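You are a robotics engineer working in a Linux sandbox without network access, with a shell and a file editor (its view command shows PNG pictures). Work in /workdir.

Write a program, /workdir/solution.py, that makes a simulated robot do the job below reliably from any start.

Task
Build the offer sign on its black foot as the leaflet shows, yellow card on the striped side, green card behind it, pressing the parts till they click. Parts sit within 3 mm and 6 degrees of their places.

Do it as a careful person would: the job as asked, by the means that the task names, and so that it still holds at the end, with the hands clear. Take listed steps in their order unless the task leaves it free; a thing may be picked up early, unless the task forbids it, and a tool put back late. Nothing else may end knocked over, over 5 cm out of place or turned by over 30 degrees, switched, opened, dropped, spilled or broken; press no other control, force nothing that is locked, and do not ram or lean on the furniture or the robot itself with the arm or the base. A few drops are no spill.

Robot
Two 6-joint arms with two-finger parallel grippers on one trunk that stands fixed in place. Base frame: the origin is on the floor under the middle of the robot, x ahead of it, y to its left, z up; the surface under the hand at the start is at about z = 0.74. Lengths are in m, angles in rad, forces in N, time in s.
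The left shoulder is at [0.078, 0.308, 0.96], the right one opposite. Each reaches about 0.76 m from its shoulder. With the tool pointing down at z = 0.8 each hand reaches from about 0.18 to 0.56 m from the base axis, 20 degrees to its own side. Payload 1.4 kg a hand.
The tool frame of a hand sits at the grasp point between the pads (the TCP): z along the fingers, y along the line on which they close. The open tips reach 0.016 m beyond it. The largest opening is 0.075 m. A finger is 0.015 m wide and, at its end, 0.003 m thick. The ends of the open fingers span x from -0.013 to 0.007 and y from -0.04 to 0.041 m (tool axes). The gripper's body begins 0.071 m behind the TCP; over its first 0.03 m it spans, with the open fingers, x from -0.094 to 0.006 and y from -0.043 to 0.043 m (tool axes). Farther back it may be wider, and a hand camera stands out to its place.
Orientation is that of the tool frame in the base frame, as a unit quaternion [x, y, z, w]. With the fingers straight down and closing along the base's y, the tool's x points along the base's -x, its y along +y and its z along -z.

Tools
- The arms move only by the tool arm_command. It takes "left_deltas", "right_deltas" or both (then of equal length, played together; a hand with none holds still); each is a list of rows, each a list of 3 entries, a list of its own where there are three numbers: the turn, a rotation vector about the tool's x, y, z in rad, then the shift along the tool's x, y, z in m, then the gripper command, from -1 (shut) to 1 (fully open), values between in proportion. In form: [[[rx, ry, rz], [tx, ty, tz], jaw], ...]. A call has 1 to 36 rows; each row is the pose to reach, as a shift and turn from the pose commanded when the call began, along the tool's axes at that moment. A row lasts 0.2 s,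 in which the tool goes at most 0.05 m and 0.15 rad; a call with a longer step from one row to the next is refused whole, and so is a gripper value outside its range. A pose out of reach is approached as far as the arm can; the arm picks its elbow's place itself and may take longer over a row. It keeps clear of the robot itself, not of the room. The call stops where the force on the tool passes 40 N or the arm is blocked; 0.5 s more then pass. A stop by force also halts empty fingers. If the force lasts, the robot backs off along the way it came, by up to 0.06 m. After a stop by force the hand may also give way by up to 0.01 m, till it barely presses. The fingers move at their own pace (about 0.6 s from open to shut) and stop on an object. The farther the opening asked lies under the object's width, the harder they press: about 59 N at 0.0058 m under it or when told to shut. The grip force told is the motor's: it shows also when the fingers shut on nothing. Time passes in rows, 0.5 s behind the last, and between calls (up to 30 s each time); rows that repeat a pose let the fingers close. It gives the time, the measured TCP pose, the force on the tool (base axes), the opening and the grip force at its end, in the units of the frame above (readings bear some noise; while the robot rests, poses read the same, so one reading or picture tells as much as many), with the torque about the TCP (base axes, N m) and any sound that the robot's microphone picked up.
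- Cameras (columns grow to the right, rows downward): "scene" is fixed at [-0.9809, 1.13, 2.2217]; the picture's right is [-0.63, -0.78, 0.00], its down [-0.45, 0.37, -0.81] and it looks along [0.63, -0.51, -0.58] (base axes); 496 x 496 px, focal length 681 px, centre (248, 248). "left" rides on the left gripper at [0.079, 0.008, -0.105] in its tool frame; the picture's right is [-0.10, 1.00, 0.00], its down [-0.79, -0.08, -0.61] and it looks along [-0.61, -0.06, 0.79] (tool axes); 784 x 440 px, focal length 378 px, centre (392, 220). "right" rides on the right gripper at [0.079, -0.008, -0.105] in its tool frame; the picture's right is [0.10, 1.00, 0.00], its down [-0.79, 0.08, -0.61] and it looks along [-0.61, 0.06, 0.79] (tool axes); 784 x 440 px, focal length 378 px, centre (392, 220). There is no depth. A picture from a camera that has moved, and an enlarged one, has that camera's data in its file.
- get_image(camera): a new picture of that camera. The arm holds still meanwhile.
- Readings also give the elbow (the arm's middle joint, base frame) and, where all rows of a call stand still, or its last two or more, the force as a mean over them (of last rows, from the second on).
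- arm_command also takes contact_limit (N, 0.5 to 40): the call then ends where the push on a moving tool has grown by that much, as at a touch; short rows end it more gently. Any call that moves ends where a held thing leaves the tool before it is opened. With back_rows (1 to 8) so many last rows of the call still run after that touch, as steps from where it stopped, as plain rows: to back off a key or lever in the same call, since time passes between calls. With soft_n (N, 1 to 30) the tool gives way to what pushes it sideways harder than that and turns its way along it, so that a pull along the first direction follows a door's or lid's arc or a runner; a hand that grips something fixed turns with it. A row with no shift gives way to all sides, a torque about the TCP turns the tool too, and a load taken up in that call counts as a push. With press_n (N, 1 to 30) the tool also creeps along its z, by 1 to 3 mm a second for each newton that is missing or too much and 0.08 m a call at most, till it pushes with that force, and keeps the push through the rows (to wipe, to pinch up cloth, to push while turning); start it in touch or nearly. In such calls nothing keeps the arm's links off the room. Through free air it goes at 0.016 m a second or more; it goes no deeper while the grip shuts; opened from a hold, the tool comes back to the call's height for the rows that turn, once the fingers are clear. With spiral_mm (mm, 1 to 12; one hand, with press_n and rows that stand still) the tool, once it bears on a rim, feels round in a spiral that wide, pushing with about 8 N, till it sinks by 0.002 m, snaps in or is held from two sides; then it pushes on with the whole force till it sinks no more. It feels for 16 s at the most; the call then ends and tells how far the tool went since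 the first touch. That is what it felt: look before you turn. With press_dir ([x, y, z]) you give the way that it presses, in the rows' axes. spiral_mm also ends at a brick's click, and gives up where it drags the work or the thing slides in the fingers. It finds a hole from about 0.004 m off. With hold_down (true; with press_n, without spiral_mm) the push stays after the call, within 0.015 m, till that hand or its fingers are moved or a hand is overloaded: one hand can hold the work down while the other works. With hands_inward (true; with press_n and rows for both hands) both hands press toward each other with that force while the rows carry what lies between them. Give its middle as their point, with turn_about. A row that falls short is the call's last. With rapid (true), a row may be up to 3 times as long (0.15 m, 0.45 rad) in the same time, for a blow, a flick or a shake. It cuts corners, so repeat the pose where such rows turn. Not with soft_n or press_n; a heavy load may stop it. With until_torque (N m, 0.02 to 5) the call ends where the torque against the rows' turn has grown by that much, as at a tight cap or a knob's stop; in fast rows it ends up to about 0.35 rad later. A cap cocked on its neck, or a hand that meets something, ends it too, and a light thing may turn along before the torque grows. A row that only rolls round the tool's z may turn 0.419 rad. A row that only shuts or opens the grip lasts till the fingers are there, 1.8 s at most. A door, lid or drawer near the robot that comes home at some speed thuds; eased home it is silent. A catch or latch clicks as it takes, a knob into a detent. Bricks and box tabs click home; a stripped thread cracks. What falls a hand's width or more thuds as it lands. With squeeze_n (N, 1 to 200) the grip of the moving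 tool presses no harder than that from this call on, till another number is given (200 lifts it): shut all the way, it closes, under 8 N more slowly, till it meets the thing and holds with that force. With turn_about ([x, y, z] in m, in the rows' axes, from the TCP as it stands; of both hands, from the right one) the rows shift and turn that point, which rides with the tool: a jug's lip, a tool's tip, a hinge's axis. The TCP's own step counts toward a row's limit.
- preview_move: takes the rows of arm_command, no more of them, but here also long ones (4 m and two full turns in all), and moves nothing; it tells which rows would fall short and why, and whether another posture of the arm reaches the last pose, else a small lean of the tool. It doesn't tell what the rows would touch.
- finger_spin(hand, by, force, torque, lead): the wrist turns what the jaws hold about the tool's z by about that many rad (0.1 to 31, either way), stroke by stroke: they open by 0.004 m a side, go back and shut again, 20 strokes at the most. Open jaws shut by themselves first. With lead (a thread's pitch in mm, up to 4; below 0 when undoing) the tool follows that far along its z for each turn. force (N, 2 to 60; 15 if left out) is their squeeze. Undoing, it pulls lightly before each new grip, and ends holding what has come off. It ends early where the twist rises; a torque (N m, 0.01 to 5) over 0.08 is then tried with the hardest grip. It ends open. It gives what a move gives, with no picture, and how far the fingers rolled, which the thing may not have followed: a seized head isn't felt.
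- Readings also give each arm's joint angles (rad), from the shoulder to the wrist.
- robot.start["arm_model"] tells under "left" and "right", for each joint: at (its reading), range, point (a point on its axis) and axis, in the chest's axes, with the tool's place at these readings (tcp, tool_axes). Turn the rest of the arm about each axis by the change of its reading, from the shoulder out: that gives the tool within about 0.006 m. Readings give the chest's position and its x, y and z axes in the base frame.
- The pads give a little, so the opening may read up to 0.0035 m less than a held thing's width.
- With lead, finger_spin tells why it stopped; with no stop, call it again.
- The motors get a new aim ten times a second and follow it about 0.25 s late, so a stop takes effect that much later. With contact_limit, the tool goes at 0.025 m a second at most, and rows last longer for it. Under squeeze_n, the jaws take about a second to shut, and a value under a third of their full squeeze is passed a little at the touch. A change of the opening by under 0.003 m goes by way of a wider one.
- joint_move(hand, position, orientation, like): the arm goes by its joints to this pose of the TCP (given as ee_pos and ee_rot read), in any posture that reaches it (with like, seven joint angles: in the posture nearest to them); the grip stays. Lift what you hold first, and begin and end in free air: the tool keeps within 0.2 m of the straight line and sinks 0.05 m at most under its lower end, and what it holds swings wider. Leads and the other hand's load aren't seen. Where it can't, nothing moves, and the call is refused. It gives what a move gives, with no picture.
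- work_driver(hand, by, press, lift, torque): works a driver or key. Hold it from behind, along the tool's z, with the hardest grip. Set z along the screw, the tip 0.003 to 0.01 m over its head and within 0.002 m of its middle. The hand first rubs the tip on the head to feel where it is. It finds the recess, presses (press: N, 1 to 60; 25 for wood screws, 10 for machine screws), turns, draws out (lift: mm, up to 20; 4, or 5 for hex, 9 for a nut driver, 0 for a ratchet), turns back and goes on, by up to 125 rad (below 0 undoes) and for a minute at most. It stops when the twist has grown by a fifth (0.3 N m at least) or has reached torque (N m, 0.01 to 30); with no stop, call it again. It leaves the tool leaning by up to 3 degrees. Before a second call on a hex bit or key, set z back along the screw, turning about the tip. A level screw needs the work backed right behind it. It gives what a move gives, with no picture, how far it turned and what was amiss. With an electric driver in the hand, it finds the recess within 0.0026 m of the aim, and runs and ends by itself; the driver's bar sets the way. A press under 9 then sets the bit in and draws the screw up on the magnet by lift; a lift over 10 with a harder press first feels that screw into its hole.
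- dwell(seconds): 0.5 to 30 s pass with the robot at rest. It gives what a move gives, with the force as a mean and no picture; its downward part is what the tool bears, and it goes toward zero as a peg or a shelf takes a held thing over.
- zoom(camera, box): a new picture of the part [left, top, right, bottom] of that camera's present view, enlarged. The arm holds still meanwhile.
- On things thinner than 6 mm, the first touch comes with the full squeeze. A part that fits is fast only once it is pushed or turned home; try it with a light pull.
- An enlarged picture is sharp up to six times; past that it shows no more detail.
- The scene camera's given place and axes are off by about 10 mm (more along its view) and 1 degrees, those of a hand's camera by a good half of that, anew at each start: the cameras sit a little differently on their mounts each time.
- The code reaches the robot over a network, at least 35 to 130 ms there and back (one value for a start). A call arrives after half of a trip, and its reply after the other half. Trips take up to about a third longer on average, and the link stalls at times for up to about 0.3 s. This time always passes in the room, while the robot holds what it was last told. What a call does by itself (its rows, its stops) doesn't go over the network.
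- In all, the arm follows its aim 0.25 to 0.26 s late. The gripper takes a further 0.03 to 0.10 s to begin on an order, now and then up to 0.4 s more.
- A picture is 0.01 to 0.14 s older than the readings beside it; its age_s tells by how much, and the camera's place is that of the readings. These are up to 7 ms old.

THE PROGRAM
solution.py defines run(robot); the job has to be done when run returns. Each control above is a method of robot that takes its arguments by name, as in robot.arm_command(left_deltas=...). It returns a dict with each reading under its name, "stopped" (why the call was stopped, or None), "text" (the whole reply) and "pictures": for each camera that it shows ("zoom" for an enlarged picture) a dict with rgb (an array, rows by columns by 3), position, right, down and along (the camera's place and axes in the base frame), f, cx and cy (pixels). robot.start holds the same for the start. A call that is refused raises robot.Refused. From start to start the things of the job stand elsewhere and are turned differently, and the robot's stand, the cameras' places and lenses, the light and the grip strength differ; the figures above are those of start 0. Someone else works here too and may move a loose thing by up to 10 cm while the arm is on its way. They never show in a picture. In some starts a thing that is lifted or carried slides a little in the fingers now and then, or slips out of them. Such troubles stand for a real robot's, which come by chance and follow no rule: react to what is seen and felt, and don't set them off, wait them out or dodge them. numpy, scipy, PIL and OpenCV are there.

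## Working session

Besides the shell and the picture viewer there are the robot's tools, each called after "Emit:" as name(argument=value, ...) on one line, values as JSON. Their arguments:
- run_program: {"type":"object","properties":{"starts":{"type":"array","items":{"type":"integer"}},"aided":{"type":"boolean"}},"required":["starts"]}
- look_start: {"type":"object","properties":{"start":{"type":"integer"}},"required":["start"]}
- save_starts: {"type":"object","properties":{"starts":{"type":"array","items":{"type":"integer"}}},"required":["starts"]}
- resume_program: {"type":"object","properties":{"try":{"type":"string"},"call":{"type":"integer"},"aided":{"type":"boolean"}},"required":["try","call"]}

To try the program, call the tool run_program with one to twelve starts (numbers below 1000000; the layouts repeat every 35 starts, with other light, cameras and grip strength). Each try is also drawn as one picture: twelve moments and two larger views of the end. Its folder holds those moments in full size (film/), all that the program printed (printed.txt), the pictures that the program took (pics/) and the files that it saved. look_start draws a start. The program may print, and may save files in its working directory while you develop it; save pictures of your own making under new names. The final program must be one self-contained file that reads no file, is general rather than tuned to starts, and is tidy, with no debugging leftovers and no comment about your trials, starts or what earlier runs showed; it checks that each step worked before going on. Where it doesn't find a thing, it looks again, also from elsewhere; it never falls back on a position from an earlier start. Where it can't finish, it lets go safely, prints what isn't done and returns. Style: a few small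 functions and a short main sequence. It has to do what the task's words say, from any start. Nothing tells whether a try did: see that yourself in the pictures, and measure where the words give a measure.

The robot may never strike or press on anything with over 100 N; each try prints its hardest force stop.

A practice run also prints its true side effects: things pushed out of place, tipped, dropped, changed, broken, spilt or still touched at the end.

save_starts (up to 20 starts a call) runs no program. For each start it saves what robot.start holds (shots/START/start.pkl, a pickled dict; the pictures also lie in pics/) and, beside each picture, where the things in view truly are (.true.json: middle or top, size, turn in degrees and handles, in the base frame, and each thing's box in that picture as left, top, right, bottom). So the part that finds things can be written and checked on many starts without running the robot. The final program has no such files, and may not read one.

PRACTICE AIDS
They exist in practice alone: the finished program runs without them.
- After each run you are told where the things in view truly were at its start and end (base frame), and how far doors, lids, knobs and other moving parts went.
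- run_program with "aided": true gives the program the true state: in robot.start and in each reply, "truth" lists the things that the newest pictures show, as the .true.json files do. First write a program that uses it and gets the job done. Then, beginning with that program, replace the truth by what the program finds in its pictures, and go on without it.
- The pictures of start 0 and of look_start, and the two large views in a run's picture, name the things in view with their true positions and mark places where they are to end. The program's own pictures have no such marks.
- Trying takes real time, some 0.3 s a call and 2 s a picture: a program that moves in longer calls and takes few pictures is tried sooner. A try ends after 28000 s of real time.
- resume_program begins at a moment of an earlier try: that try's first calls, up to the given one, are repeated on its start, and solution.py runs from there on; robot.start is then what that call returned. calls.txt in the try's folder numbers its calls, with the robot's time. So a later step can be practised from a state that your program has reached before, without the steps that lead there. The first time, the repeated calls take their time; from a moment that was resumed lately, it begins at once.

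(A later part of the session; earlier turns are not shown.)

```bash
cd /workdir; ls; wc -l src/*.py; cat src/a_geom.py src/b_shape.py
```

```text
dev
pics
runs
shots
solution.py
src
start0
  151 src/a_geom.py
  123 src/b_shape.py
   84 src/c_parts.py
  190 src/d_see.py
  114 src/e_world.py
  143 src/f_rig.py
  115 src/g_find.py
  197 src/h_plan.py
  166 src/i_job.py
 1283 total
"""Builds the offer sign: stem, arrow, frame, green card, yellow card, top rail and star on the foot.

Every part has a small solid model whose edges are fitted to the hand cameras' pictures. One Kalman
filter holds the parts' poses and the arms' reading errors. One hand sets a part, the other watches.
"""
import itertools

import cv2
import numpy as np
from scipy.spatial.transform import Rotation

MM, DEG = 1e-3, np.pi / 180
TABLE = 0.74
SIDES = ('left', 'right')
OTHER = {'left': 'right', 'right': 'left'}
UP = np.array([0.0, 0.0, 1.0])


class Trouble(Exception):
    """A step did not work."""


# ---------------------------------------------------------------- poses

def norm(v):
    return np.linalg.norm(v, axis=-1)


def unit(v):
    return v / (norm(v)[..., None] + 1e-12)


def pose(shift=(0, 0, 0), turn=(0, 0, 0)):
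    T = np.eye(4)
    T[:3, :3] = cv2.Rodrigues(np.array(turn, float))[0]
    T[:3, 3] = shift
    return T


def from_twist(x):
    return pose(x[:3], x[3:])


def to_twist(T):
    R = T[:3, :3]
    w = np.array([R[2, 1] - R[1, 2], R[0, 2] - R[2, 0], R[1, 0] - R[0, 1]]) / 2
    sine, cosine = norm(w), (np.trace(R) - 1) / 2
    if cosine < -0.9:
        return np.r_[T[:3, 3], Rotation.from_matrix(R).as_rotvec()]
    return np.r_[T[:3, 3], w * (np.arctan2(sine, cosine) / sine if sine > 1e-9 else 1.0)]


def inv(T):
    out = np.eye(4)
    out[:3, :3] = T[:3, :3].T
    out[:3, 3] = -T[:3, :3].T @ T[:3, 3]
    return out


def adjoint(T):
    """Turns a small twist in the frame T into the same motion in the frame that T is given in."""
    (x, y, z), A = T[:3, 3], np.zeros((6, 6))
    A[:3, :3] = A[3:, 3:] = T[:3, :3]
    A[:3, 3:] = np.array([[0, -z, y], [z, 0, -x], [-y, x, 0]]) @ T[:3, :3]
    return A


def apply(T, points):
    return np.asarray(points) @ T[:3, :3].T + T[:3, 3]


def yawed(angle, shift=(0, 0, 0)):
    return pose(shift, (0, 0, angle))


def raised(T, height):
    return pose((0, 0, height)) @ T


def gap(A, B):
    """Distance and angle between two poses."""
    x = to_twist(inv(A) @ B)
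    return norm(x[:3]), norm(x[3:])


def spread(*values):
    """Standard deviations of a twist, given in mm and degrees."""
    return np.array(values) * np.repeat([MM, DEG], 3)


# ---------------------------------------------------------------- arm kinematics

SHOULDER = {'left': np.array([0.06, 0.3, 0.96]), 'right': np.array([0.06, -0.3, 0.96])}
SHOULDER_OUT, UPPER_ARM, WRIST_DROP = 0.02, 0.264, 0.074
FOREARM, FOREARM_SKEW = np.hypot(0.245, 0.06), np.arctan2(0.06, 0.245)
WRIST_TO_TCP = np.array([0.044, 0.0, 0.1663])
JOINT_LOW, JOINT_HIGH = np.array([-2.0, -1.3, 0.4, -1.535, -1.535, -2.059]), np.array([2.0, 2.0, 3.0, 1.535, 1.535, 2.059])
STIFFNESS = np.array([80.0, 80.0, 80.0, 10.0, 10.0, 10.0])
LINK_MASSES = ((1, (0, 0, 0.13), 1.3), (2, (0, 0, 0.125), 1.0), (2, (0, 0, 0.25), 0.45), (3, (0, 0, -0.07), 0.45), (5, (0, 0, -0.056), 0.8))
DOWN = pose(turn=(0, np.pi, 0))


def pointing(place, yaw, tilt):
    """A tool pose whose fingers lean forward from straight down."""
    return yawed(yaw, place) @ pose(turn=(0, -tilt, 0)) @ DOWN


def solve_arm(side, T):
    """The joint angles for one or many tool poses; out of reach, the elbow's lies beyond its limit."""
    x, y, z = np.moveaxis(T[..., :3, 3] - T[..., :3, :3] @ WRIST_TO_TCP - SHOULDER[side], -1, 0)
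    swing, R = np.arctan2(y, x), np.moveaxis(T[..., :3, :3] * (-1, 1, -1), (-2, -1), (0, 1))
    out, across = np.cos(swing) * R[0] + np.sin(swing) * R[1], np.cos(swing) * R[1] - np.sin(swing) * R[0]
    pitch, lean, roll = np.arctan2(out[2], R[2, 2]), -np.arcsin(np.clip(across[2], -1, 1)), np.arctan2(across[0], across[1])
    r, z = np.hypot(x, y) + WRIST_DROP * np.sin(pitch) - SHOULDER_OUT, z + WRIST_DROP * np.cos(pitch)
    a, b, d = UPPER_ARM, FOREARM, np.hypot(r, z)
    lift = np.arctan2(r, z) - np.arccos(np.clip((a * a + d * d - b * b) / (2 * a * d), -1, 1))
    bend = np.arccos(np.clip((d * d - a * a - b * b) / (2 * a * b), -1, 1)) + FOREARM_SKEW
    return np.stack([swing, lift, bend, pitch + np.pi - lift - bend, lean, roll], -1)


def room(q):
    """How far the joints are from their nearest limit."""
    return np.minimum(q - JOINT_LOW, JOINT_HIGH - q).min(-1)


def links(side, q):
    """The frames of the six links, each at its joint, and the tool's."""
    steps = (pose(SHOULDER[side], (0, 0, q[0])), pose((SHOULDER_OUT, 0, 0), (0, q[1], 0)),
             pose((0, 0, UPPER_ARM), (0, q[2] - FOREARM_SKEW, 0)), pose((0, 0, FOREARM), (0, q[3] + FOREARM_SKEW - np.pi, 0)),
             pose((0, 0, -WRIST_DROP), (q[4], 0, 0)), yawed(q[5]), DOWN @ pose(WRIST_TO_TCP))
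    return np.array(list(itertools.accumulate(steps, np.matmul)))


def joint_twists(frames):
    """In columns, the motion that each joint gives, in the base frame."""
    axes = frames[np.arange(6), :3, (2, 1, 1, 1, 0, 2)]
    return np.c_[np.cross(frames[:6, :3, 3], axes), axes].T


def joint_torques(frames, force, point):
    return np.r_[force, np.cross(point, force)] @ joint_twists(frames)


def gravity_torques(frames):
    moments = np.zeros((6, 6))
    for link, point, mass in LINK_MASSES:
        x, y, _ = apply(frames[link], point)
        moments[:, :link + 1] += 9.8 * mass * np.array([[0, 0, -1, -y, x, 0]]).T
    return (moments * joint_twists(frames)).sum(0)


# ---------------------------------------------------------------- solid models

def ring(z, half_x, half_y, x=0.0, y=0.0):
    return [(x - half_x, y - half_y, z), (x + half_x, y - half_y, z), (x + half_x, y + half_y, z), (x - half_x, y + half_y, z)]


def circle(z, radius, x=0.0, count=12):
    return [(x + radius * np.cos(a), radius * np.sin(a), z) for a in np.arange(count) * 2 * np.pi / count]


def block(z0, z1, *outline):
    return [ring(z0, *outline), ring(z1, *outline)]


def loop(points):
    return points + points[:1]


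def plate(outline, half):
    """An upright flat piece with this (x, z) outline."""
    return [[(x, y, z) for x, z in outline] for y in (-half, half)]


class Shape:
    """Convex solids, each a stack of rings in mm, with points along their edges and along flat marks.

    tint: the colours in which it outdoes its surroundings; bevels: each solid's edge radius;
    smooth: solids that show only their rims; inner: solids that are seen against the shape itself.
    """

    def __init__(self, solids, marks=(), tint=(0, 0, 0), bevels=(), smooth=(), inner=(), light=(0, 0, 1), step=0.5, trusted=None):
        solids = [np.array(s, float) * MM for s in solids]
        self.tint, self.light, self.step = np.array(tint, float), np.array(light, float), step * MM
        planes, edges = [], []
        for k, rings in enumerate(solids):
            faces, lines = self.faces_and_edges(rings)
            planes.append(faces)
            edges += [line + (bevels[k] * MM if k < len(bevels) else 0.0, k in smooth, k in inner, False) for line in lines]
        for mark in marks:
            mark = np.array(mark, float) * MM
            normal = unit(np.cross(mark[1] - mark[0], mark[2] - mark[1]) * 1e6)
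            edges += [(a, b, normal, normal, 0.0, False, False, True) for a, b in zip(mark, mark[1:])]
        self.planes = np.vstack(planes)
        self.starts = np.cumsum([0] + [len(p) for p in planes[:-1]])
        self.corners = np.vstack([s.reshape(-1, 3) for s in solids])
        self.centre = (self.corners.min(0) + self.corners.max(0)) / 2
        self.radius = norm(self.corners - self.centre).max()
        self.sample(edges, trusted)

    @staticmethod
    def faces_and_edges(rings):
        middle, count = rings.mean((0, 1)), rings.shape[1]

        def face(corners):
            centre = corners.mean(0)
            normal = unit(np.cross(corners - centre, np.roll(corners, -1, 0) - centre).sum(0) * 1e6)
            normal = normal * np.sign(normal @ (centre - middle))
            return np.r_[normal, normal @ centre]
        walls = [[face(np.array([a[i - 1], a[i], b[i], b[i - 1]])) for i in range(count)] for a, b in zip(rings, rings[1:])]
        layers = [[face(rings[0])] * count] + walls + [[face(rings[-1])] * count]
        lines = [(r[i - 1], r[i], layers[k][i][:3], layers[k + 1][i][:3]) for k, r in enumerate(rings) for i in range(count)]
        lines += [(rings[k, i - 1], rings[k + 1, i - 1], wall[i - 1][:3], wall[i][:3]) for k, wall in enumerate(walls) for i in range(count)]
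        return np.array([layers[0][0], layers[-1][0]] + sum(walls, [])), lines

    def sample(self, edges, trusted):
        """Points along the edges that show, for fitting, and sparser dots along all of them, for clearance."""
        a, b, *traits = (np.array(column) for column in zip(*edges))
        counts = np.maximum(1, (norm(b - a) / self.step).astype(int))
        edge = np.repeat(np.arange(len(edges)), counts)
        points = a[edge] + (b - a)[edge] * np.concatenate([(np.arange(n) + 0.5) / n for n in counts])[:, None]
        along, n1, n2, bevel, smooth, inner, mark = (v[edge] for v in [unit(b - a)] + traits)
        keep = self.distance(points) > -0.05 * MM
        for own, other in ((n1, n2), (n2, n1)):
            beyond = points + 0.4 * MM * unit(other - own * np.sum(own * other, 1, keepdims=True))
            keep &= mark | (self.distance(beyond - 0.1 * MM * own) >= 0) | (self.distance(beyond + 0.1 * MM * own) <= 0)
        self.dots = np.vstack([np.unique(self.corners, axis=0), points[keep & ~mark][::12]])
        if trusted:
            keep &= trusted(points / MM, along)
        self.points, self.along, self.n1, self.n2, self.bevel, self.smooth, self.inner, self.mark = (
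            v[keep] for v in (points, along, n1, n2, bevel, smooth, inner, mark))

    def distance(self, points):
        """About how far the points lie outside the shape."""
        outside = self.planes[:, :3] @ points.T - self.planes[:, 3:]
        return np.maximum.reduceat(outside, self.starts).min(0)

    def hides(self, points, eye, grow):
        """Whether the shape, grown by a margin, lies between each point and the eye."""
        near = points @ self.planes[:, :3].T - self.planes[:, 3] - grow
        far = self.planes[:, :3] @ eye - self.planes[:, 3] - grow
        with np.errstate(divide='ignore', invalid='ignore'):
            cross = near / (near - far)
        enter = np.where(near > 0, np.where(far > 0, 2.0, cross), 0.0)
        leave = np.where((near <= 0) & (far > 0), cross, 1.0)
        return (np.maximum.reduceat(enter, self.starts, axis=1) < np.minimum.reduceat(leave, self.starts, axis=1)).any(1)


def clearance(bodies, others, enough=0.03):
    """The least distance between two lists of placed shapes, as far as it is under enough."""
    centres = np.array([apply(T, shape.centre) for shape, T in bodies])
    radii = np.array([shape.radius for shape, _ in bodies])
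    for other, place in others:
        back = inv(place)
        for k in np.flatnonzero(other.distance(apply(back, centres)) - radii < enough):
            shape, T = bodies[k][0], back @ bodies[k][1]
            enough = min(enough, other.distance(apply(T, shape.dots)).min(), shape.distance(apply(inv(T), other.dots)).min())
    return enough


def hidden(points, eye, bodies, grow):
    """Whether one of the placed shapes lies between each point and the eye."""
    covered = np.zeros(len(points), bool)
    sight = points - eye
    for shape, T in bodies:
        centre = apply(T, shape.centre) - eye
        nearest = sight * np.clip(sight @ centre / np.sum(sight * sight, 1), 0, 1)[:, None]
        close = ~covered & (norm(nearest - centre) < shape.radius + 2 * grow)
        if close.any():
            back = inv(T)
            covered[close] = shape.hides(apply(back, points[close] - (2 * grow + 0.5 * MM) * unit(sight[close])), apply(back, eye), grow)
    return covered
```

```bash
cd /workdir; cat src/c_parts.py src/d_see.py
```

```text
# ---------------------------------------------------------------- the parts, the robot and the room

def frame_solids():
    solids = [block(0, 16.3, 11.8, 9.1), block(16.3, 23.8, 59.6, 9)]
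    for s in (-1, 1):
        solids += [block(23.8, 98.3, 3.15, 9, s * 56.45), [circle(z, r, s * 56.3) for z, r in ((98.3, 2.3), (103, 2.3), (105.4, 1.5))]]
        solids += [[ring(z, 2.8, (9 - y) / 2, s * 50.5, k * (9 + y) / 2) for z, y in ((23.8, 5.4), (93.4, 5.4), (97.4, 7.8))] for k in (-1, 1)]
        solids += [[ring(z, 2.8, y, s * 50.5) for z, y in ((23.8, 2.3), (93.4, 2.3), (97.4, 1.2))]]
    return solids


def star_solids():
    rim = [(r * np.sin(k * 15 * DEG), 36 + r * np.cos(k * 15 * DEG)) for k, r in enumerate([27, 21] * 12)]
    return [block(0, 13.5, 12, 8)] + [plate([(0, 36), rim[k - 1], rim[k], rim[k + 1]], 2) for k in range(0, 24, 2)]


def finger_solids(s, off=0.0):
    rings = ((16, 6.1, -3.7, 0.4, 3.1), (13, 6.2, -7.5, 0.1, 3.7), (-11.5, 6.5, -29.5, 1.1, 7.9), (-40, 6.9, -49.6, 1.7, 19.5),
             (-54, 7, -62, 1.7, 25), (-54.5, 7, -94, 1.7, 25), (-71, 7, -94, 1.7, 25))
    rings = [[(x, s * (off + y), z) for x, y in ((back, inner), (front, inner), (front, outer), (back, outer))] for z, front, back, inner, outer in rings]
    return list(zip(rings, rings[1:]))


CARD = Shape([block(0, 73, 52.2, 1)], [[(-s * 52.2, s, 52.4), (s * 52.2, s, 52.4), (s * 52.2, s, 51.8)] for s in (-1, 1)],
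             tint=(0, 1, -1), bevels=[0.1], light=(1, 0, 1))
SHAPES = {
    'foot': Shape([block(0, 12, 60, 40), block(12, 34, 15, 15)], [loop(ring(34, 8.35, 8.35))[::-1], loop(ring(12.3, 40, 4, 0, -32.1))],
                  tint=(-1, -1, -1), bevels=[3, 0.4]),
    'stem': Shape([[ring(0, 7.6, 7.6), ring(2.4, 8, 8), ring(75, 8, 8)], [ring(75, 5.5, 5.5), ring(85.7, 5.5, 5.5), ring(88, 4.4, 4.4)]], bevels=[0.4] * 2),
    'arrow': Shape([block(0, 22, 13, 13), plate([(13, 0), (45, 0), (65.8, 10.8), (65.8, 11.2), (45, 22), (13, 22)], 2)],
                   [loop(ring(22, 8.56, 8.56))[::-1]], tint=(1, -1, 0), bevels=[0.4] * 2),
    'frame': Shape(frame_solids(), tint=(-1, -1, -1), bevels=[0.4] * 2 + [0.5, 0, 0.3, 0.3, 0.3] * 2, smooth=(3, 8)),
    'green card': CARD,
    'yellow card': CARD,
    'rail': Shape([block(0, 11.5, 62.7, 9), [ring(11.5, 3.5, 3.5), ring(18, 3.5, 3.5), ring(20.3, 2.75, 2.75)]],
                  [loop(circle(11.5, 2.87, x))[::-1] for x in (-56.3, 56.3)], tint=(0, 0, 1), bevels=[0.3] * 2, inner=[1]),
    'star': Shape(star_solids(), tint=(1, 0, -1), bevels=[0.4] + [0.2] * 12),
    'block': Shape([block(0, 23.5, 65.2, 80.2)], bevels=[0.3]),
    'fingers': Shape(finger_solids(-1, 37.5) + finger_solids(1, 37.5), tint=(-1, -1, -1), smooth=range(12),
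                     trusted=lambda points, along: (points[:, 2] > -36) & ((abs(along[:, 2]) > 0.2) | (points[:, 2] > 15.5))),
}
FINGERS = {s: Shape(finger_solids(s)) for s in (-1, 1)}
PALM = Shape([block(-101, -59, 51, 45, -44), block(-170, -101, 38, 38, -44)], step=1)
CAMERA = Shape([block(-27, 2, 23, 23), [ring(-27, 20, 4, 0, 22), ring(-5, 20, 4, 0, 75)]], step=1)
LINKS = {2: Shape([block(-30, 285, 45, 42, -15)], step=2), 3: Shape([block(-105, 35, 42, 42)], step=2)}
BEAM = Shape([block(780, 900, 150, 450)], step=4)
TABLE_TOP = Shape([block(640, 740, 800, 1200, 600)], step=200)
LEAFLET = Shape([[ring(740, 100, 600, 100), ring(1010, 100, 600, 180)]], step=200)


class Part:
    """How a part is held and where it goes; lengths in mm, in the part's own frame.

    grips: (grasp point, closing axis, width, cost); mate, seat: the part that takes it, and where;
    turns: its symmetry; entry: how far over the seat it begins to fit tightly; clear: how far over it it is free;
    span: how far from its middle it fits; short: how far over the seat it is let go.
    """

    def __init__(self, grips, mate=None, seat=(0, 0, 0), turns=1, entry=0, clear=0, span=8, short=0):
        self.mate, self.seat = mate, pose(np.array(seat) * MM)
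        self.turns = np.array([yawed(k * 2 * np.pi / turns) for k in range(turns)])
        self.entry, self.clear, self.span, self.short = entry * MM, max(entry, clear) * MM, span * MM, short * MM
        grips = [(pointing(np.array(point) * MM, (flip + 90 * (axis == 'x')) * DEG, tilt * DEG), width * MM, cost)
                 for point, axis, width, cost in grips for flip in (0, 180) for tilt in range(-30, 76, 5)]
        self.grips, self.widths, self.costs = (np.array(column) for column in zip(*grips))


CARD_GRIPS = [((0, 0, 78), 'y', 2, 0), ((-20, 0, 78), 'y', 2, 1), ((20, 0, 78), 'y', 2, 1)]
PARTS = {
    'foot': Part([((0, 0, 32), axis, 30, 0) for axis in 'xy']),
    'stem': Part([((0, 0, 56), axis, 16, 0) for axis in 'xy'], 'foot', (0, 0, 12), turns=4, entry=22),
    'arrow': Part([((0, 0, 20), 'y', 26, 0), ((28, 0, 20), 'y', 4, 4)], 'stem', (0, 0, 22), entry=53, clear=66),
    'frame': Part([((x, 0, 29), 'y', 18, abs(x) / 8) for x in (-6, 0, 6)] + [((x, 0, 88), 'y', 18, 7) for x in (-54, 54)]
                  + [((x, 0, 80), 'x', 12, 6) for x in (-53.6, 53.6)], 'stem', (0, 0, 75), turns=2, entry=13, span=5.5),
    'green card': Part(CARD_GRIPS, 'frame', (0, 3.85, 23.8), turns=2, entry=74, clear=82, span=30),
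    'yellow card': Part(CARD_GRIPS, 'frame', (0, -3.85, 23.8), turns=2, entry=74, clear=82, span=30, short=13),
    'rail': Part([((0, 0, 18.2), 'y', 18, 0)], 'frame', (0, 0, 98.3), turns=2, entry=7.2, span=40),
    'star': Part([((0, 0, 38), 'y', 4, 0), ((0, 0, 40), 'x', 54, 6)], 'rail', (0, 0, 11.5), turns=2, entry=8.8, span=3.5),
}
STEPS = list(PARTS)[1:]
ON_BLOCK = {'green card': ((0, -0.0585, 0.006), spread(1, 0.7, 0.5, 2.5, 0.5, 1)), 'yellow card': ((0, -0.0135, 0.006), spread(1, 0.7, 0.5, 2.5, 0.5, 1)),
            'frame': ((0, 0.05, 0.0235), spread(0.7, 0.7, 0.5, 0.7, 0.7, 2))}


# ---------------------------------------------------------------- edges in pictures

GAMMA = 1.9
FIT_FLOOR = spread(0.1, 0.1, 0.1, 0.12, 0.12, 0.12)


def camera_pose(data):
    T = pose(data['position'])
    T[:3, :3] = Rotation.from_matrix(np.array([data['right'], data['down'], data['along']]).T).as_matrix()
    return T


class Picture:
    def __init__(self, side, data):
        self.side, self.f, self.middle = side, data['f'], np.array([data['cx'], data['cy']]) - 0.5
        self.rgb = cv2.GaussianBlur(np.asarray(data['rgb'], np.float32) ** GAMMA, (0, 0), 0.9) ** (1 / GAMMA)
        self.size = np.array(self.rgb.shape[1::-1])
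        self.grains = {}

    def pixels(self, points):
        return points[..., :2] / np.maximum(points[..., 2:], 1e-3) * self.f + self.middle

    def rays(self, pixels):
        xy = (np.asarray(pixels, float) - self.middle) / self.f
        return np.concatenate([xy, np.ones(xy.shape[:-1] + (1,))], -1)

    def inside(self, pixels, border=0):
        return ((pixels > border) & (pixels < self.size - 1 - border)).all(-1)

    def colours(self, pixels):
        pixels = pixels.astype(np.float32)
        return cv2.remap(self.rgb, pixels[..., 0], pixels[..., 1], cv2.INTER_LINEAR, borderMode=cv2.BORDER_REPLICATE)

    def grain(self, shrink):
        """Per pixel of the shrunk picture, the doubled direction of its edge, as long as the edge is clear."""
        if shrink not in self.grains:
            small = cv2.resize(self.rgb, None, fx=1 / shrink, fy=1 / shrink, interpolation=cv2.INTER_AREA)
            dx, dy = (cv2.Sobel(small, -1, *d) / 4 / np.sqrt(small.mean(2, keepdims=True) + 15) for d in ((1, 0), (0, 1)))
            xx, yy, xy = (dx * dx).sum(2), (dy * dy).sum(2), (dx * dy).sum(2)
            self.grains[shrink] = cv2.GaussianBlur(np.dstack([xx - yy, 2 * xy]) / (xx + yy + 1.0)[..., None], (0, 0), 0.8)
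        return self.grains[shrink]

    def shifts(self, pixels, normals, reach, shrink):
        """The shifts, up to reach, that lay these edge points best on the picture's edges, with their scores."""
        grain, r = self.grain(shrink), int(np.ceil(reach / shrink))
        at = np.round((pixels + 0.5) / shrink - 0.5).astype(int).clip(0, np.array(grain.shape[1::-1]) - 1)
        low, high = at.min(0), at.max(0) + 1
        pattern = np.zeros((high[1] - low[1], high[0] - low[0], 2), np.float32)
        np.add.at(pattern, tuple((at - low).T[::-1]), np.c_[normals[:, 0] ** 2 - normals[:, 1] ** 2, 2 * normals.prod(1)] / len(at))
        field = np.pad(grain, ((r, r), (r, r), (0, 0)))[low[1]:high[1] + 2 * r, low[0]:high[0] + 2 * r]
        score = cv2.matchTemplate(np.ascontiguousarray(field), pattern, cv2.TM_CCORR)
        y, x = np.nonzero(score == cv2.dilate(score, np.ones((3, 3))))
        return [(np.array([x[k] - r, y[k] - r]) * float(shrink), score[y[k], x[k]]) for k in np.argsort(-score[y, x])[:4]]


class Outline:
    """The edge points of a shape that a picture should show. T and the things that may hide it are in the camera's frame."""

    def __init__(self, picture, shape, T, others, spacing=5.0):
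        self.picture = picture
        eye, seen = inv(T)[:3, 3], apply(T, shape.points)
        sight = unit(eye - shape.points)
        face1, face2 = np.sum(shape.n1 * sight, 1), np.sum(shape.n2 * sight, 1)
        rim, sharp = np.minimum(face1, face2) < 0, np.sum(shape.n1 * shape.n2, 1) < 0.8
        at = picture.pixels(seen)
        stride = norm(picture.pixels(apply(T, shape.points + shape.along * shape.step)) - at)
        keep = (np.maximum(face1, face2) > 0) & (rim | shape.mark | (sharp & ~shape.smooth)) & (seen[:, 2] > 0.03)
        k = np.flatnonzero(keep)[np.diff(np.cumsum(stride[keep]) // spacing, prepend=0) > 0]
        k = k[~shape.hides(shape.points[k] + 0.4 * MM * sight[k], eye, -0.02 * MM)]
        whole = len(k)
        k = k[picture.inside(at[k], 4)]
        for bodies, grow in others:
            k = k[~hidden(seen[k], np.zeros(3), bodies, grow)]
        self.count, self.share = len(k), len(k) / max(whole, 1)
        rim, mark, along, n1, n2, bevel = rim[k, None], shape.mark[k, None], shape.along[k], shape.n1[k], shape.n2[k], shape.bevel[k, None]
        corner = (n1 + n2) / (1.01 + np.sum(n1 * n2, 1, keepdims=True))
        lit = ((abs(n1) - abs(n2)) @ shape.light)[:, None]
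        outward = np.where(rim, corner, np.where(mark, np.cross(along, n1), lit * (n2 - n1)))
        across = unit(np.cross(along, sight[k]))
        across *= np.where(np.sum(across * outward, 1, keepdims=True) < 0, -1, 1)
        self.tint = np.where(rim, shape.tint * ~shape.inner[k, None], (mark | (abs(lit) > 0.5)) * np.ones(3))
        self.points = shape.points[k] + bevel * (np.where(rim, across, unit(corner)) - corner)
        self.pixels = picture.pixels(apply(T, self.points))
        square = unit(picture.pixels(apply(T, self.points + along * 0.1 * MM)) - self.pixels)[:, ::-1] * (1, -1)
        self.normals = square * np.sign(np.sum(square * (picture.pixels(apply(T, self.points + across * 0.1 * MM)) - self.pixels), 1))[:, None]
        scale = picture.f / seen[k, 2]
        self.blur = np.hypot(0.5, scale * (0.12 * MM + (bevel * np.where(rim, 0.15, 0.7))[:, 0]))
        self.worth = np.maximum(spacing, stride[k]) / scale / (12 * MM)

    def motion(self, T):
        """How the points move in the picture with a twist of the shape."""
        seen = apply(T, self.points)
        pull = np.concatenate([np.broadcast_to(np.eye(2), (len(seen), 2, 2)), -seen[:, :2, None] / seen[:, 2:, None]], 2)
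        pull = pull * (self.picture.f / seen[:, 2:, None]) @ T[:3, :3]
        return np.concatenate([pull, np.cross(self.points[:, None], pull)], 2)

    def search(self, reach):
        """The strongest steps of colour across each point: where they lie and how clear they are."""
        offsets = np.arange(-reach - 2, reach + 3)
        line = self.pixels[:, None] + self.normals[:, None] * offsets[:, None]
        sideways = (self.normals[:, ::-1] * (1, -1))[:, None]
        profile = sum(self.picture.colours(line + sideways * s) for s in (-2, 0, 2)) / 3
        linear = profile ** GAMMA
        slope = norm(linear[:, 2:] - linear[:, :-2])
        contrast = norm(profile[:, 2:] - profile[:, :-2]) / np.sqrt(profile[:, 1:-1].mean(2) + 15)
        tinted = np.einsum('nkc,nc->nk', np.log(profile + 10), self.tint)
        fitting = np.where(tinted[:, :-4] - tinted[:, 4:] < -0.01, 0.15, 1.0)
        low, mid, high = slope[:, :-2], slope[:, 1:-1], slope[:, 2:]
        peaks = contrast[:, 1:-1] * ((mid >= low) & (mid > high) & self.picture.inside(line[:, 2:-2], 1))
        best = np.argsort(-peaks * fitting, axis=1)[:, :5]
        low, mid, high, peaks, fitting = (np.take_along_axis(v, best, 1) for v in (low, mid, high, peaks, fitting))
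        self.steps = offsets[2:-2][best] + np.clip(0.5 * (low - high) / np.minimum(low - 2 * mid + high, -1e-6), -0.5, 0.5)
        self.clear = fitting * peaks ** 2 / (peaks ** 2 + 0.7 ** 2) * (peaks > 0.25)
        self.clear *= np.minimum(1, 0.15 + peaks / ((peaks * fitting).max(1, keepdims=True) + 1e-6)) ** 0.5

    def misfit(self, T, width):
        """For the shape at T: each point's miss in pixels, and how well an edge backs it."""
        miss = self.steps - np.sum((self.picture.pixels(apply(T, self.points)) - self.pixels) * self.normals, 1)[:, None]
        odds = self.clear * np.exp(-0.5 * miss ** 2 / (width ** 2 + self.blur ** 2)[:, None])
        total = odds.sum(1)
        return (odds * miss).sum(1) / (total + 1e-9), total / (total + 0.25)


class Fit:
    """A shape's pose in a picture, refined from a guess. expected and doubt are its pose and covariance beforehand."""

    def __init__(self, picture, shape, others, expected, doubt, guess, widths):
        self.T, prior = guess, np.linalg.inv(doubt)
        self.quality = self.score = self.share = self.surprise = 0.0
        for width in widths:
            outline = self.outline = Outline(picture, shape, self.T, others, 4.0 + width)
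            if outline.count < 12:
                return
            outline.search(int(3 * width + 5))
            pull = np.einsum('nk,nkj->nj', outline.normals, outline.motion(self.T))
            for _ in range(4):
                miss, backing = outline.misfit(self.T, width)
                weight = backing * outline.worth / (outline.blur ** 2 + 0.25 * (width - widths[-1]) ** 2)
                self.knowledge, off = pull.T @ (pull * weight[:, None]), to_twist(inv(expected) @ self.T)
                self.T = self.T @ from_twist(np.linalg.solve(self.knowledge + prior, pull.T @ (weight * miss) - prior @ off))
        self.quality, self.share, self.surprise = backing.mean(), outline.share, off @ prior @ off
        self.score = backing.sum() / (outline.count + 10) - 0.003 * self.surprise


def guesses(picture, outline, T, doubt, most=40):
    """Poses at which the outline lies well on the picture's edges, best first, with their scores and coarseness in pixels."""
    root = np.linalg.cholesky(doubt)
    motion = outline.motion(T) @ root
    slide = motion.mean(0)
    back = slide.T @ np.linalg.inv(slide @ slide.T + 0.25 * np.eye(2))
    free = np.eye(6) - back @ slide
    _, sizes, modes = np.linalg.svd(np.einsum('nk,nkj->nj', outline.normals, motion @ free) / np.sqrt(outline.count), full_matrices=False)
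    for shrink in (2, 3, 4, 6, 8):
        counts = np.minimum(np.round(2.5 * sizes[:3] / (1.3 * shrink)), 6).astype(int)
        if np.prod(2 * counts + 1) <= most:
            break
    reach, found = min(3.5 * norm(slide).max() + 3, 220), []
    for steps in itertools.product(*[np.arange(-n, n + 1) * 2.5 / (n + 0.5) for n in counts]):
        z = free @ (np.array(steps) @ modes[:3])
        pixels = picture.pixels(apply(T @ from_twist(root @ z), outline.points))
        for shift, score in picture.shifts(pixels, outline.normals, reach, shrink):
            found.append((score - 0.004 * np.sum((z + back @ shift) ** 2), root @ (z + back @ shift), pixels + shift))
    chosen = []
    for item in sorted(found, key=lambda item: -item[0]):
        if len(chosen) < 5 and all(np.mean(norm(item[2] - other[2])) > 2 * shrink for other in chosen):
            chosen.append(item)
    return [(score, T @ from_twist(twist), shrink) for score, twist, _ in chosen]


def locate(picture, shape, T, doubt, others):
    """The best fit of a shape that is expected at T, or None where the picture would not show it.

    What rival fits of nearly the same merit dispute is left in doubt.
    """
    outline = Outline(picture, shape, T, others)
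    if outline.count < 20:
        return None
    starts = [(T, 2)] + [(guess, shrink) for _, guess, shrink in guesses(picture, outline, T, doubt)]
    fits = [Fit(picture, shape, others, T, doubt, guess, (1.5 * shrink, 0.6 * shrink + 0.6, 1.0)) for guess, shrink in starts]
    first = max(fits, key=lambda fit: fit.score)
    best = Fit(picture, shape, others, T, doubt, first.T, (1.2, 0.8))
    if best.quality:
        rivals = [(np.exp((fit.score - first.score) / 0.02), to_twist(inv(first.T) @ fit.T)) for fit in fits if fit.score > first.score - 0.1]
        floor = np.diag(FIT_FLOOR ** 2) + sum(odds * np.outer(d, d) for odds, d in rivals) / sum(odds for odds, _ in rivals)
        prior, trust = np.linalg.inv(doubt), np.linalg.inv(np.eye(6) + best.knowledge @ floor)
        best.doubt = np.linalg.inv(prior + trust @ best.knowledge)
        best.T = T @ from_twist(best.doubt @ trust @ (prior + best.knowledge) @ to_twist(inv(T) @ best.T))
    return best
```

```bash
cd /workdir; cat src/e_world.py src/f_rig.py
```

```text
# ---------------------------------------------------------------- what is known

PLAY = np.array([0.07, 0.06, 0.08, 0.15, 0.15, 0.2]) * DEG
SAG = np.array([0, 0.04, 0.07, 0.55, 0.45, 0]) * DEG
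ARM_DOUBT = np.r_[np.array([0.8, 0.8, 0.9, 3, 2.5, 3]) * DEG, PLAY, np.array([0.01, 0.05, 0.15, 0.25, 0.3, 0.01]) * DEG, 0.009, 0.006, 0.003]


class World:
    """A Kalman filter over each arm's errors (joint offsets, play, sag, stand) and the poses of things.

    Each thing rests on a base: the table (None), a hand or another thing.
    """

    def __init__(self):
        sizes = {side: len(ARM_DOUBT) for side in SIDES} | {name: 6 for name in [side + ' camera' for side in SIDES] + list(SHAPES)}
        self.slot = {name: slice(end - size, end) for (name, size), end in zip(sizes.items(), np.cumsum(list(sizes.values())))}
        self.cov = np.diag(np.r_[ARM_DOUBT, ARM_DOUBT, np.zeros(6 * len(sizes) - 12)] ** 2)
        self.error = {side: np.r_[np.zeros(12), SAG, np.zeros(3)] for side in SIDES}
        self.joints, self.width, self.base, self.local = {}, {}, {}, {}

    def read(self, side, q, width):
        """Takes a new reading; the joints' play is forgotten as they turn."""
        kept = np.exp(-abs(q - self.joints.get(side, q)) / 0.03)
        play = np.arange(6) + 6 + self.slot[side].start
        self.cov[play] *= kept[:, None]
        self.cov[:, play] *= kept
        self.cov[play, play] += (1 - kept ** 2) * PLAY ** 2
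        self.error[side][6:12] *= kept
        self.joints[side], self.width[side] = q, width

    def true_links(self, side, q):
        offset, play, sag, stand = np.split(self.error[side], [6, 12, 18])
        return pose(stand) @ links(side, q + offset + play + sag * gravity_torques(links(side, q)))

    def joints_for(self, side, T):
        """The joint readings at which the tool truly is at T; for many poses at once, only roughly."""
        offset, play, sag, stand = np.split(self.error[side], [6, 12, 18])
        q = solve_arm(side, pose(-stand) @ T) - offset - play
        if q.ndim > 1:
            return q - sag * (0, 8, 5, 0.8, 0, 0)
        return q - sag * gravity_torques(links(side, q - sag * gravity_torques(links(side, q))))

    def where(self, name):
        if name in SIDES:
            return self.true_links(name, self.joints[name])[-1]
        return np.eye(4) if name is None else self.where(self.base[name]) @ self.local[name]

    def slope(self, name):
        """How the thing moves, as a twist in the base frame, with each number of the state."""
        if name is None:
            return np.zeros((6, len(self.cov)))
        slope = self.slope(self.base.get(name))
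        if name in SIDES:
            frames = self.true_links(name, self.joints[name])
            twists = joint_twists(frames)
            slope[:, self.slot[name]] = np.c_[twists, twists, twists * gravity_torques(frames), np.eye(6, 3)]
        else:
            slope[:, self.slot[name]] = adjoint(self.where(name))
        return slope

    def between(self, viewer, name):
        """The thing's pose in the viewer's frame, its covariance and its slope, both in the thing's own frame."""
        T = self.where(name)
        slope = adjoint(inv(T)) @ (self.slope(name) - self.slope(viewer))
        return inv(self.where(viewer)) @ T, slope @ self.cov @ slope.T + np.diag((0.3 * FIT_FLOOR) ** 2), slope

    def put(self, name, base, local, doubt):
        self.base[name], self.local[name] = base, local
        self.cov[self.slot[name]] = self.cov[:, self.slot[name]] = 0
        self.loosen(name, doubt)

    def loosen(self, name, doubt):
        """Adds doubt along the base's axes: about the grasp point in a hand, else about the thing's own origin."""
        local = self.local[name]
        A = adjoint(inv(local) if self.base[name] in SIDES else inv(local) @ pose(local[:3, 3])) * doubt
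        self.cov[self.slot[name], self.slot[name]] += A @ A.T

    def forget(self, name):
        for other in [other for other, base in self.base.items() if base == name]:
            self.put(other, None, self.where(other), spread(3, 3, 2, 2, 2, 3))
        self.base.pop(name, None)

    def learn(self, camera, name, fit):
        """Takes in a fit of the thing in that camera's picture."""
        _, doubt, slope = self.between(camera, name)
        gain = self.cov @ slope.T @ np.linalg.inv(doubt)
        for _ in range(3):
            step = gain @ to_twist(inv(self.where(name)) @ self.where(camera) @ fit.T)
            for side in SIDES:
                self.error[side] += step[self.slot[side]]
            for thing in self.base:
                self.local[thing] = self.local[thing] @ from_twist(step[self.slot[thing]])
        self.cov -= gain @ (doubt - fit.doubt) @ gain.T
        self.cov = (self.cov + self.cov.T) / 2

    def carrier(self, name):
        """The hand that holds the thing, or None."""
        return name if name in SIDES or name is None else self.carrier(self.base[name])

    def scene(self, *without):
        return {name: self.where(name) for name in self.base if name in SHAPES and name not in without}

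    def arm(self, side, q=None, width=None):
        """The placed shapes of an arm: the two fingers first, the camera last."""
        frames = self.true_links(side, self.joints[side] if q is None else q)
        T, width = frames[-1], self.width[side] if width is None else width
        return ([(FINGERS[s], T @ pose((0, s * width / 2, 0))) for s in FINGERS] + [(PALM, T)]
                + [(shape, frames[k]) for k, shape in LINKS.items()] + [(CAMERA, T @ self.local[side + ' camera'])])


def placed(scene):
    return [(SHAPES[name], T) for name, T in scene.items()]


# ---------------------------------------------------------------- arms and cameras

OPEN = 0.075
GOOD_FIT = 0.52
HOME = {side: solve_arm(side, pointing((0.28, s * 0.34, 1.01), -s * 30 * DEG, 15 * DEG)) for side, s in zip(SIDES, (1, -1))}


def tool_reading(reply, side):
    return pose(reply[side + '_ee_pos'], Rotation.from_quat(reply[side + '_ee_rot']).as_rotvec())


class Rig:
    """The robot's arms and hand cameras, and what they have found out."""

    def __init__(self, robot):
        self.robot, self.world, self.clicks = robot, World(), 0
        self.room = [(TABLE_TOP, np.eye(4)), (BEAM, np.eye(4))]
        self.note(robot.start)
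        self.aim, self.jaw = dict(self.world.joints), dict.fromkeys(SIDES, OPEN)
        self.weight = dict.fromkeys(SIDES, 0.0)
        self.lens, self.mount, self.views = {}, {}, []
        for side in SIDES:
            data = robot.start['pictures'][side]
            self.lens[side], self.mount[side] = Picture(side, data), inv(tool_reading(robot.start, side)) @ camera_pose(data)
            self.world.put(side + ' camera', side, self.mount[side], spread(4, 4, 7, 0.6, 0.6, 0.6))
            self.world.put('fingers', side, np.eye(4), spread(0.2, 0.2, 0.2, 0.1, 0.1, 0.1))
            self.measure(self.lens[side], 'fingers')
        self.world.forget('fingers')

    def note(self, reply):
        for side in SIDES:
            self.world.read(side, solve_arm(side, tool_reading(reply, side)), reply[side + '_gripper_width'])
        self.clicks += 'click' in reply['text']
        return reply

    def drive(self, side, path, pace=0.04, hold=0):
        """Plays a path of commanded joint angles, at most pace a row."""
        rows = []
        for a, b in zip([self.aim[side]] + path, path):
            poses = [links(side, q)[-1] for q in np.linspace(a, b, 9)]
            length, angle = 8 * np.max([gap(*pair) for pair in zip(poses, poses[1:])], 0)
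            rows += list(np.linspace(a, b, int(1.05 * max(length / pace, angle / 0.13)) + 2)[1:])
        rows += rows[-1:] * hold
        for k in range(0, len(rows), 36):
            back, jaw = inv(links(side, self.aim[side])[-1]), float(2 * self.jaw[side] / OPEN - 1)
            twists = [to_twist(back @ links(side, q)[-1]).tolist() for q in rows[k:k + 36]]
            reply = self.note(self.robot.arm_command(**{side + '_deltas': [[x[3:], x[:3], jaw] for x in twists]}))
            self.aim[side] = rows[k:k + 36][-1]
            if reply['stopped']:
                self.aim[side] = self.world.joints[side]
                raise Trouble(f'the {side} arm was stopped: {reply["stopped"]}')

    def pushing(self, side, q, force, point=None):
        """The command under which the soft arm stays at q while its tool pushes upward with this force."""
        frames = links(side, q)
        return q + joint_torques(frames, force * UP, frames[-1, :3, 3] if point is None else point) / STIFFNESS

    def joints_for(self, side, T):
        q = self.world.joints_for(side, T)
        if room(q) < -0.03:
            raise Trouble(f'the {side} arm cannot reach there')
        return self.pushing(side, q.clip(JOINT_LOW, JOINT_HIGH), self.weight[side])

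    def glide(self, side, goal, pace=0.015):
        """Moves the tool along a straight line."""
        start = self.world.where(side)
        step = to_twist(inv(start) @ goal)
        shares = np.linspace(0, 1, int(norm(step[:3]) / 0.03) + 2)[1:]
        self.drive(side, [self.joints_for(side, start @ from_twist(step * s)) for s in shares], pace, hold=1)

    def settle(self, side, goal, within=0.4 * MM):
        """Corrects the command until the tool is at the goal, in spite of the joints' friction."""
        q = self.world.joints_for(side, goal)
        for _ in range(5):
            distance, angle = gap(self.world.where(side), goal)
            log('    settle', round(distance / MM, 2), round(angle / DEG, 2))  #D
            if distance + 0.04 * angle < within + 0.2 * MM:
                break
            self.drive(side, [(self.aim[side] + 0.9 * (q - self.world.joints[side])).clip(JOINT_LOW, JOINT_HIGH)], 0.01, hold=1)

    def grip(self, side, width):
        if width != self.jaw[side]:
            self.jaw[side] = width
            self.drive(side, [self.aim[side]], hold=3)

    def held(self, side):
        return next((name for name in PARTS if self.world.base.get(name) == side), None)

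    def travel(self, side, goal, pace=0.04):
        """Goes to these joint angles along a path that keeps clear of all that is known."""
        if abs(goal - self.world.joints[side]).max() > 0.02:
            path = find_path(self.world, self.room, side, goal)
            self.drive(side, [self.pushing(side, q, self.weight[side]) for q in path], pace, hold=1)

    def shoot(self, side, points=None):
        """A picture from that hand, enlarged round these points if there are any."""
        lens = self.lens[side]
        at = np.array([(0, 0), lens.size]) if points is None else lens.pixels(apply(inv(self.world.where(side + ' camera')), points)).clip(0, lens.size)
        half = lens.size / 2 * np.clip(((np.ptp(at, axis=0) + 14) / lens.size).max(), 1 / 6, 1)
        middle = ((at.min(0) + at.max(0)) / 2).clip(half, lens.size - half)
        if half[0] < 0.42 * lens.size[0]:
            data = self.robot.zoom(camera=side, box=[round(v) for v in np.r_[middle - half, middle + half]])['pictures']['zoom']
        else:
            data = self.robot.get_image(camera=side)['pictures'][side]
        self.world.read(side, solve_arm(side, camera_pose(data) @ inv(self.mount[side])), self.world.width[side])
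        return Picture(side, data)

    def screens(self, side, name):
        """What may hide the thing from that hand's camera, in the camera's frame and with a margin."""
        if name == 'fingers':
            return []
        world = self.world
        groups = ((placed(world.scene(name)), 0.0), (world.arm(side)[:3] + world.arm(OTHER[side]) + self.room[1:2], 1.2 * MM))
        back = inv(world.where(side + ' camera'))
        return [([(shape, back @ T) for shape, T in bodies], grow) for bodies, grow in groups]

    def fit(self, picture, name):
        T, doubt, _ = self.world.between(picture.side + ' camera', name)
        return locate(picture, SHAPES[name], T, doubt, self.screens(picture.side, name))

    def measure(self, picture, name, slack=None):
        """Fits a thing to the picture: True if it is there, False if it is not, None if the picture would not show it.

        With slack it may have shifted by about that much.
        """
        world = self.world
        fit = self.fit(picture, name)
        if slack is not None and fit and (fit.quality < GOOD_FIT + 0.1 or fit.surprise > 16):
            before = world.cov.copy()
            world.loosen(name, slack)
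            wide = self.fit(picture, name)
            if wide and wide.quality > GOOD_FIT and wide.score > fit.score + 0.04:
                log('  shifted', name)  #D
                fit = wide
            else:
                world.cov = before
        show(self, picture, name, fit)  #D
        if fit is None or fit.quality < GOOD_FIT or fit.surprise > 35:
            return None if fit is None else False
        world.learn(picture.side + ' camera', name, fit)
        return True
```

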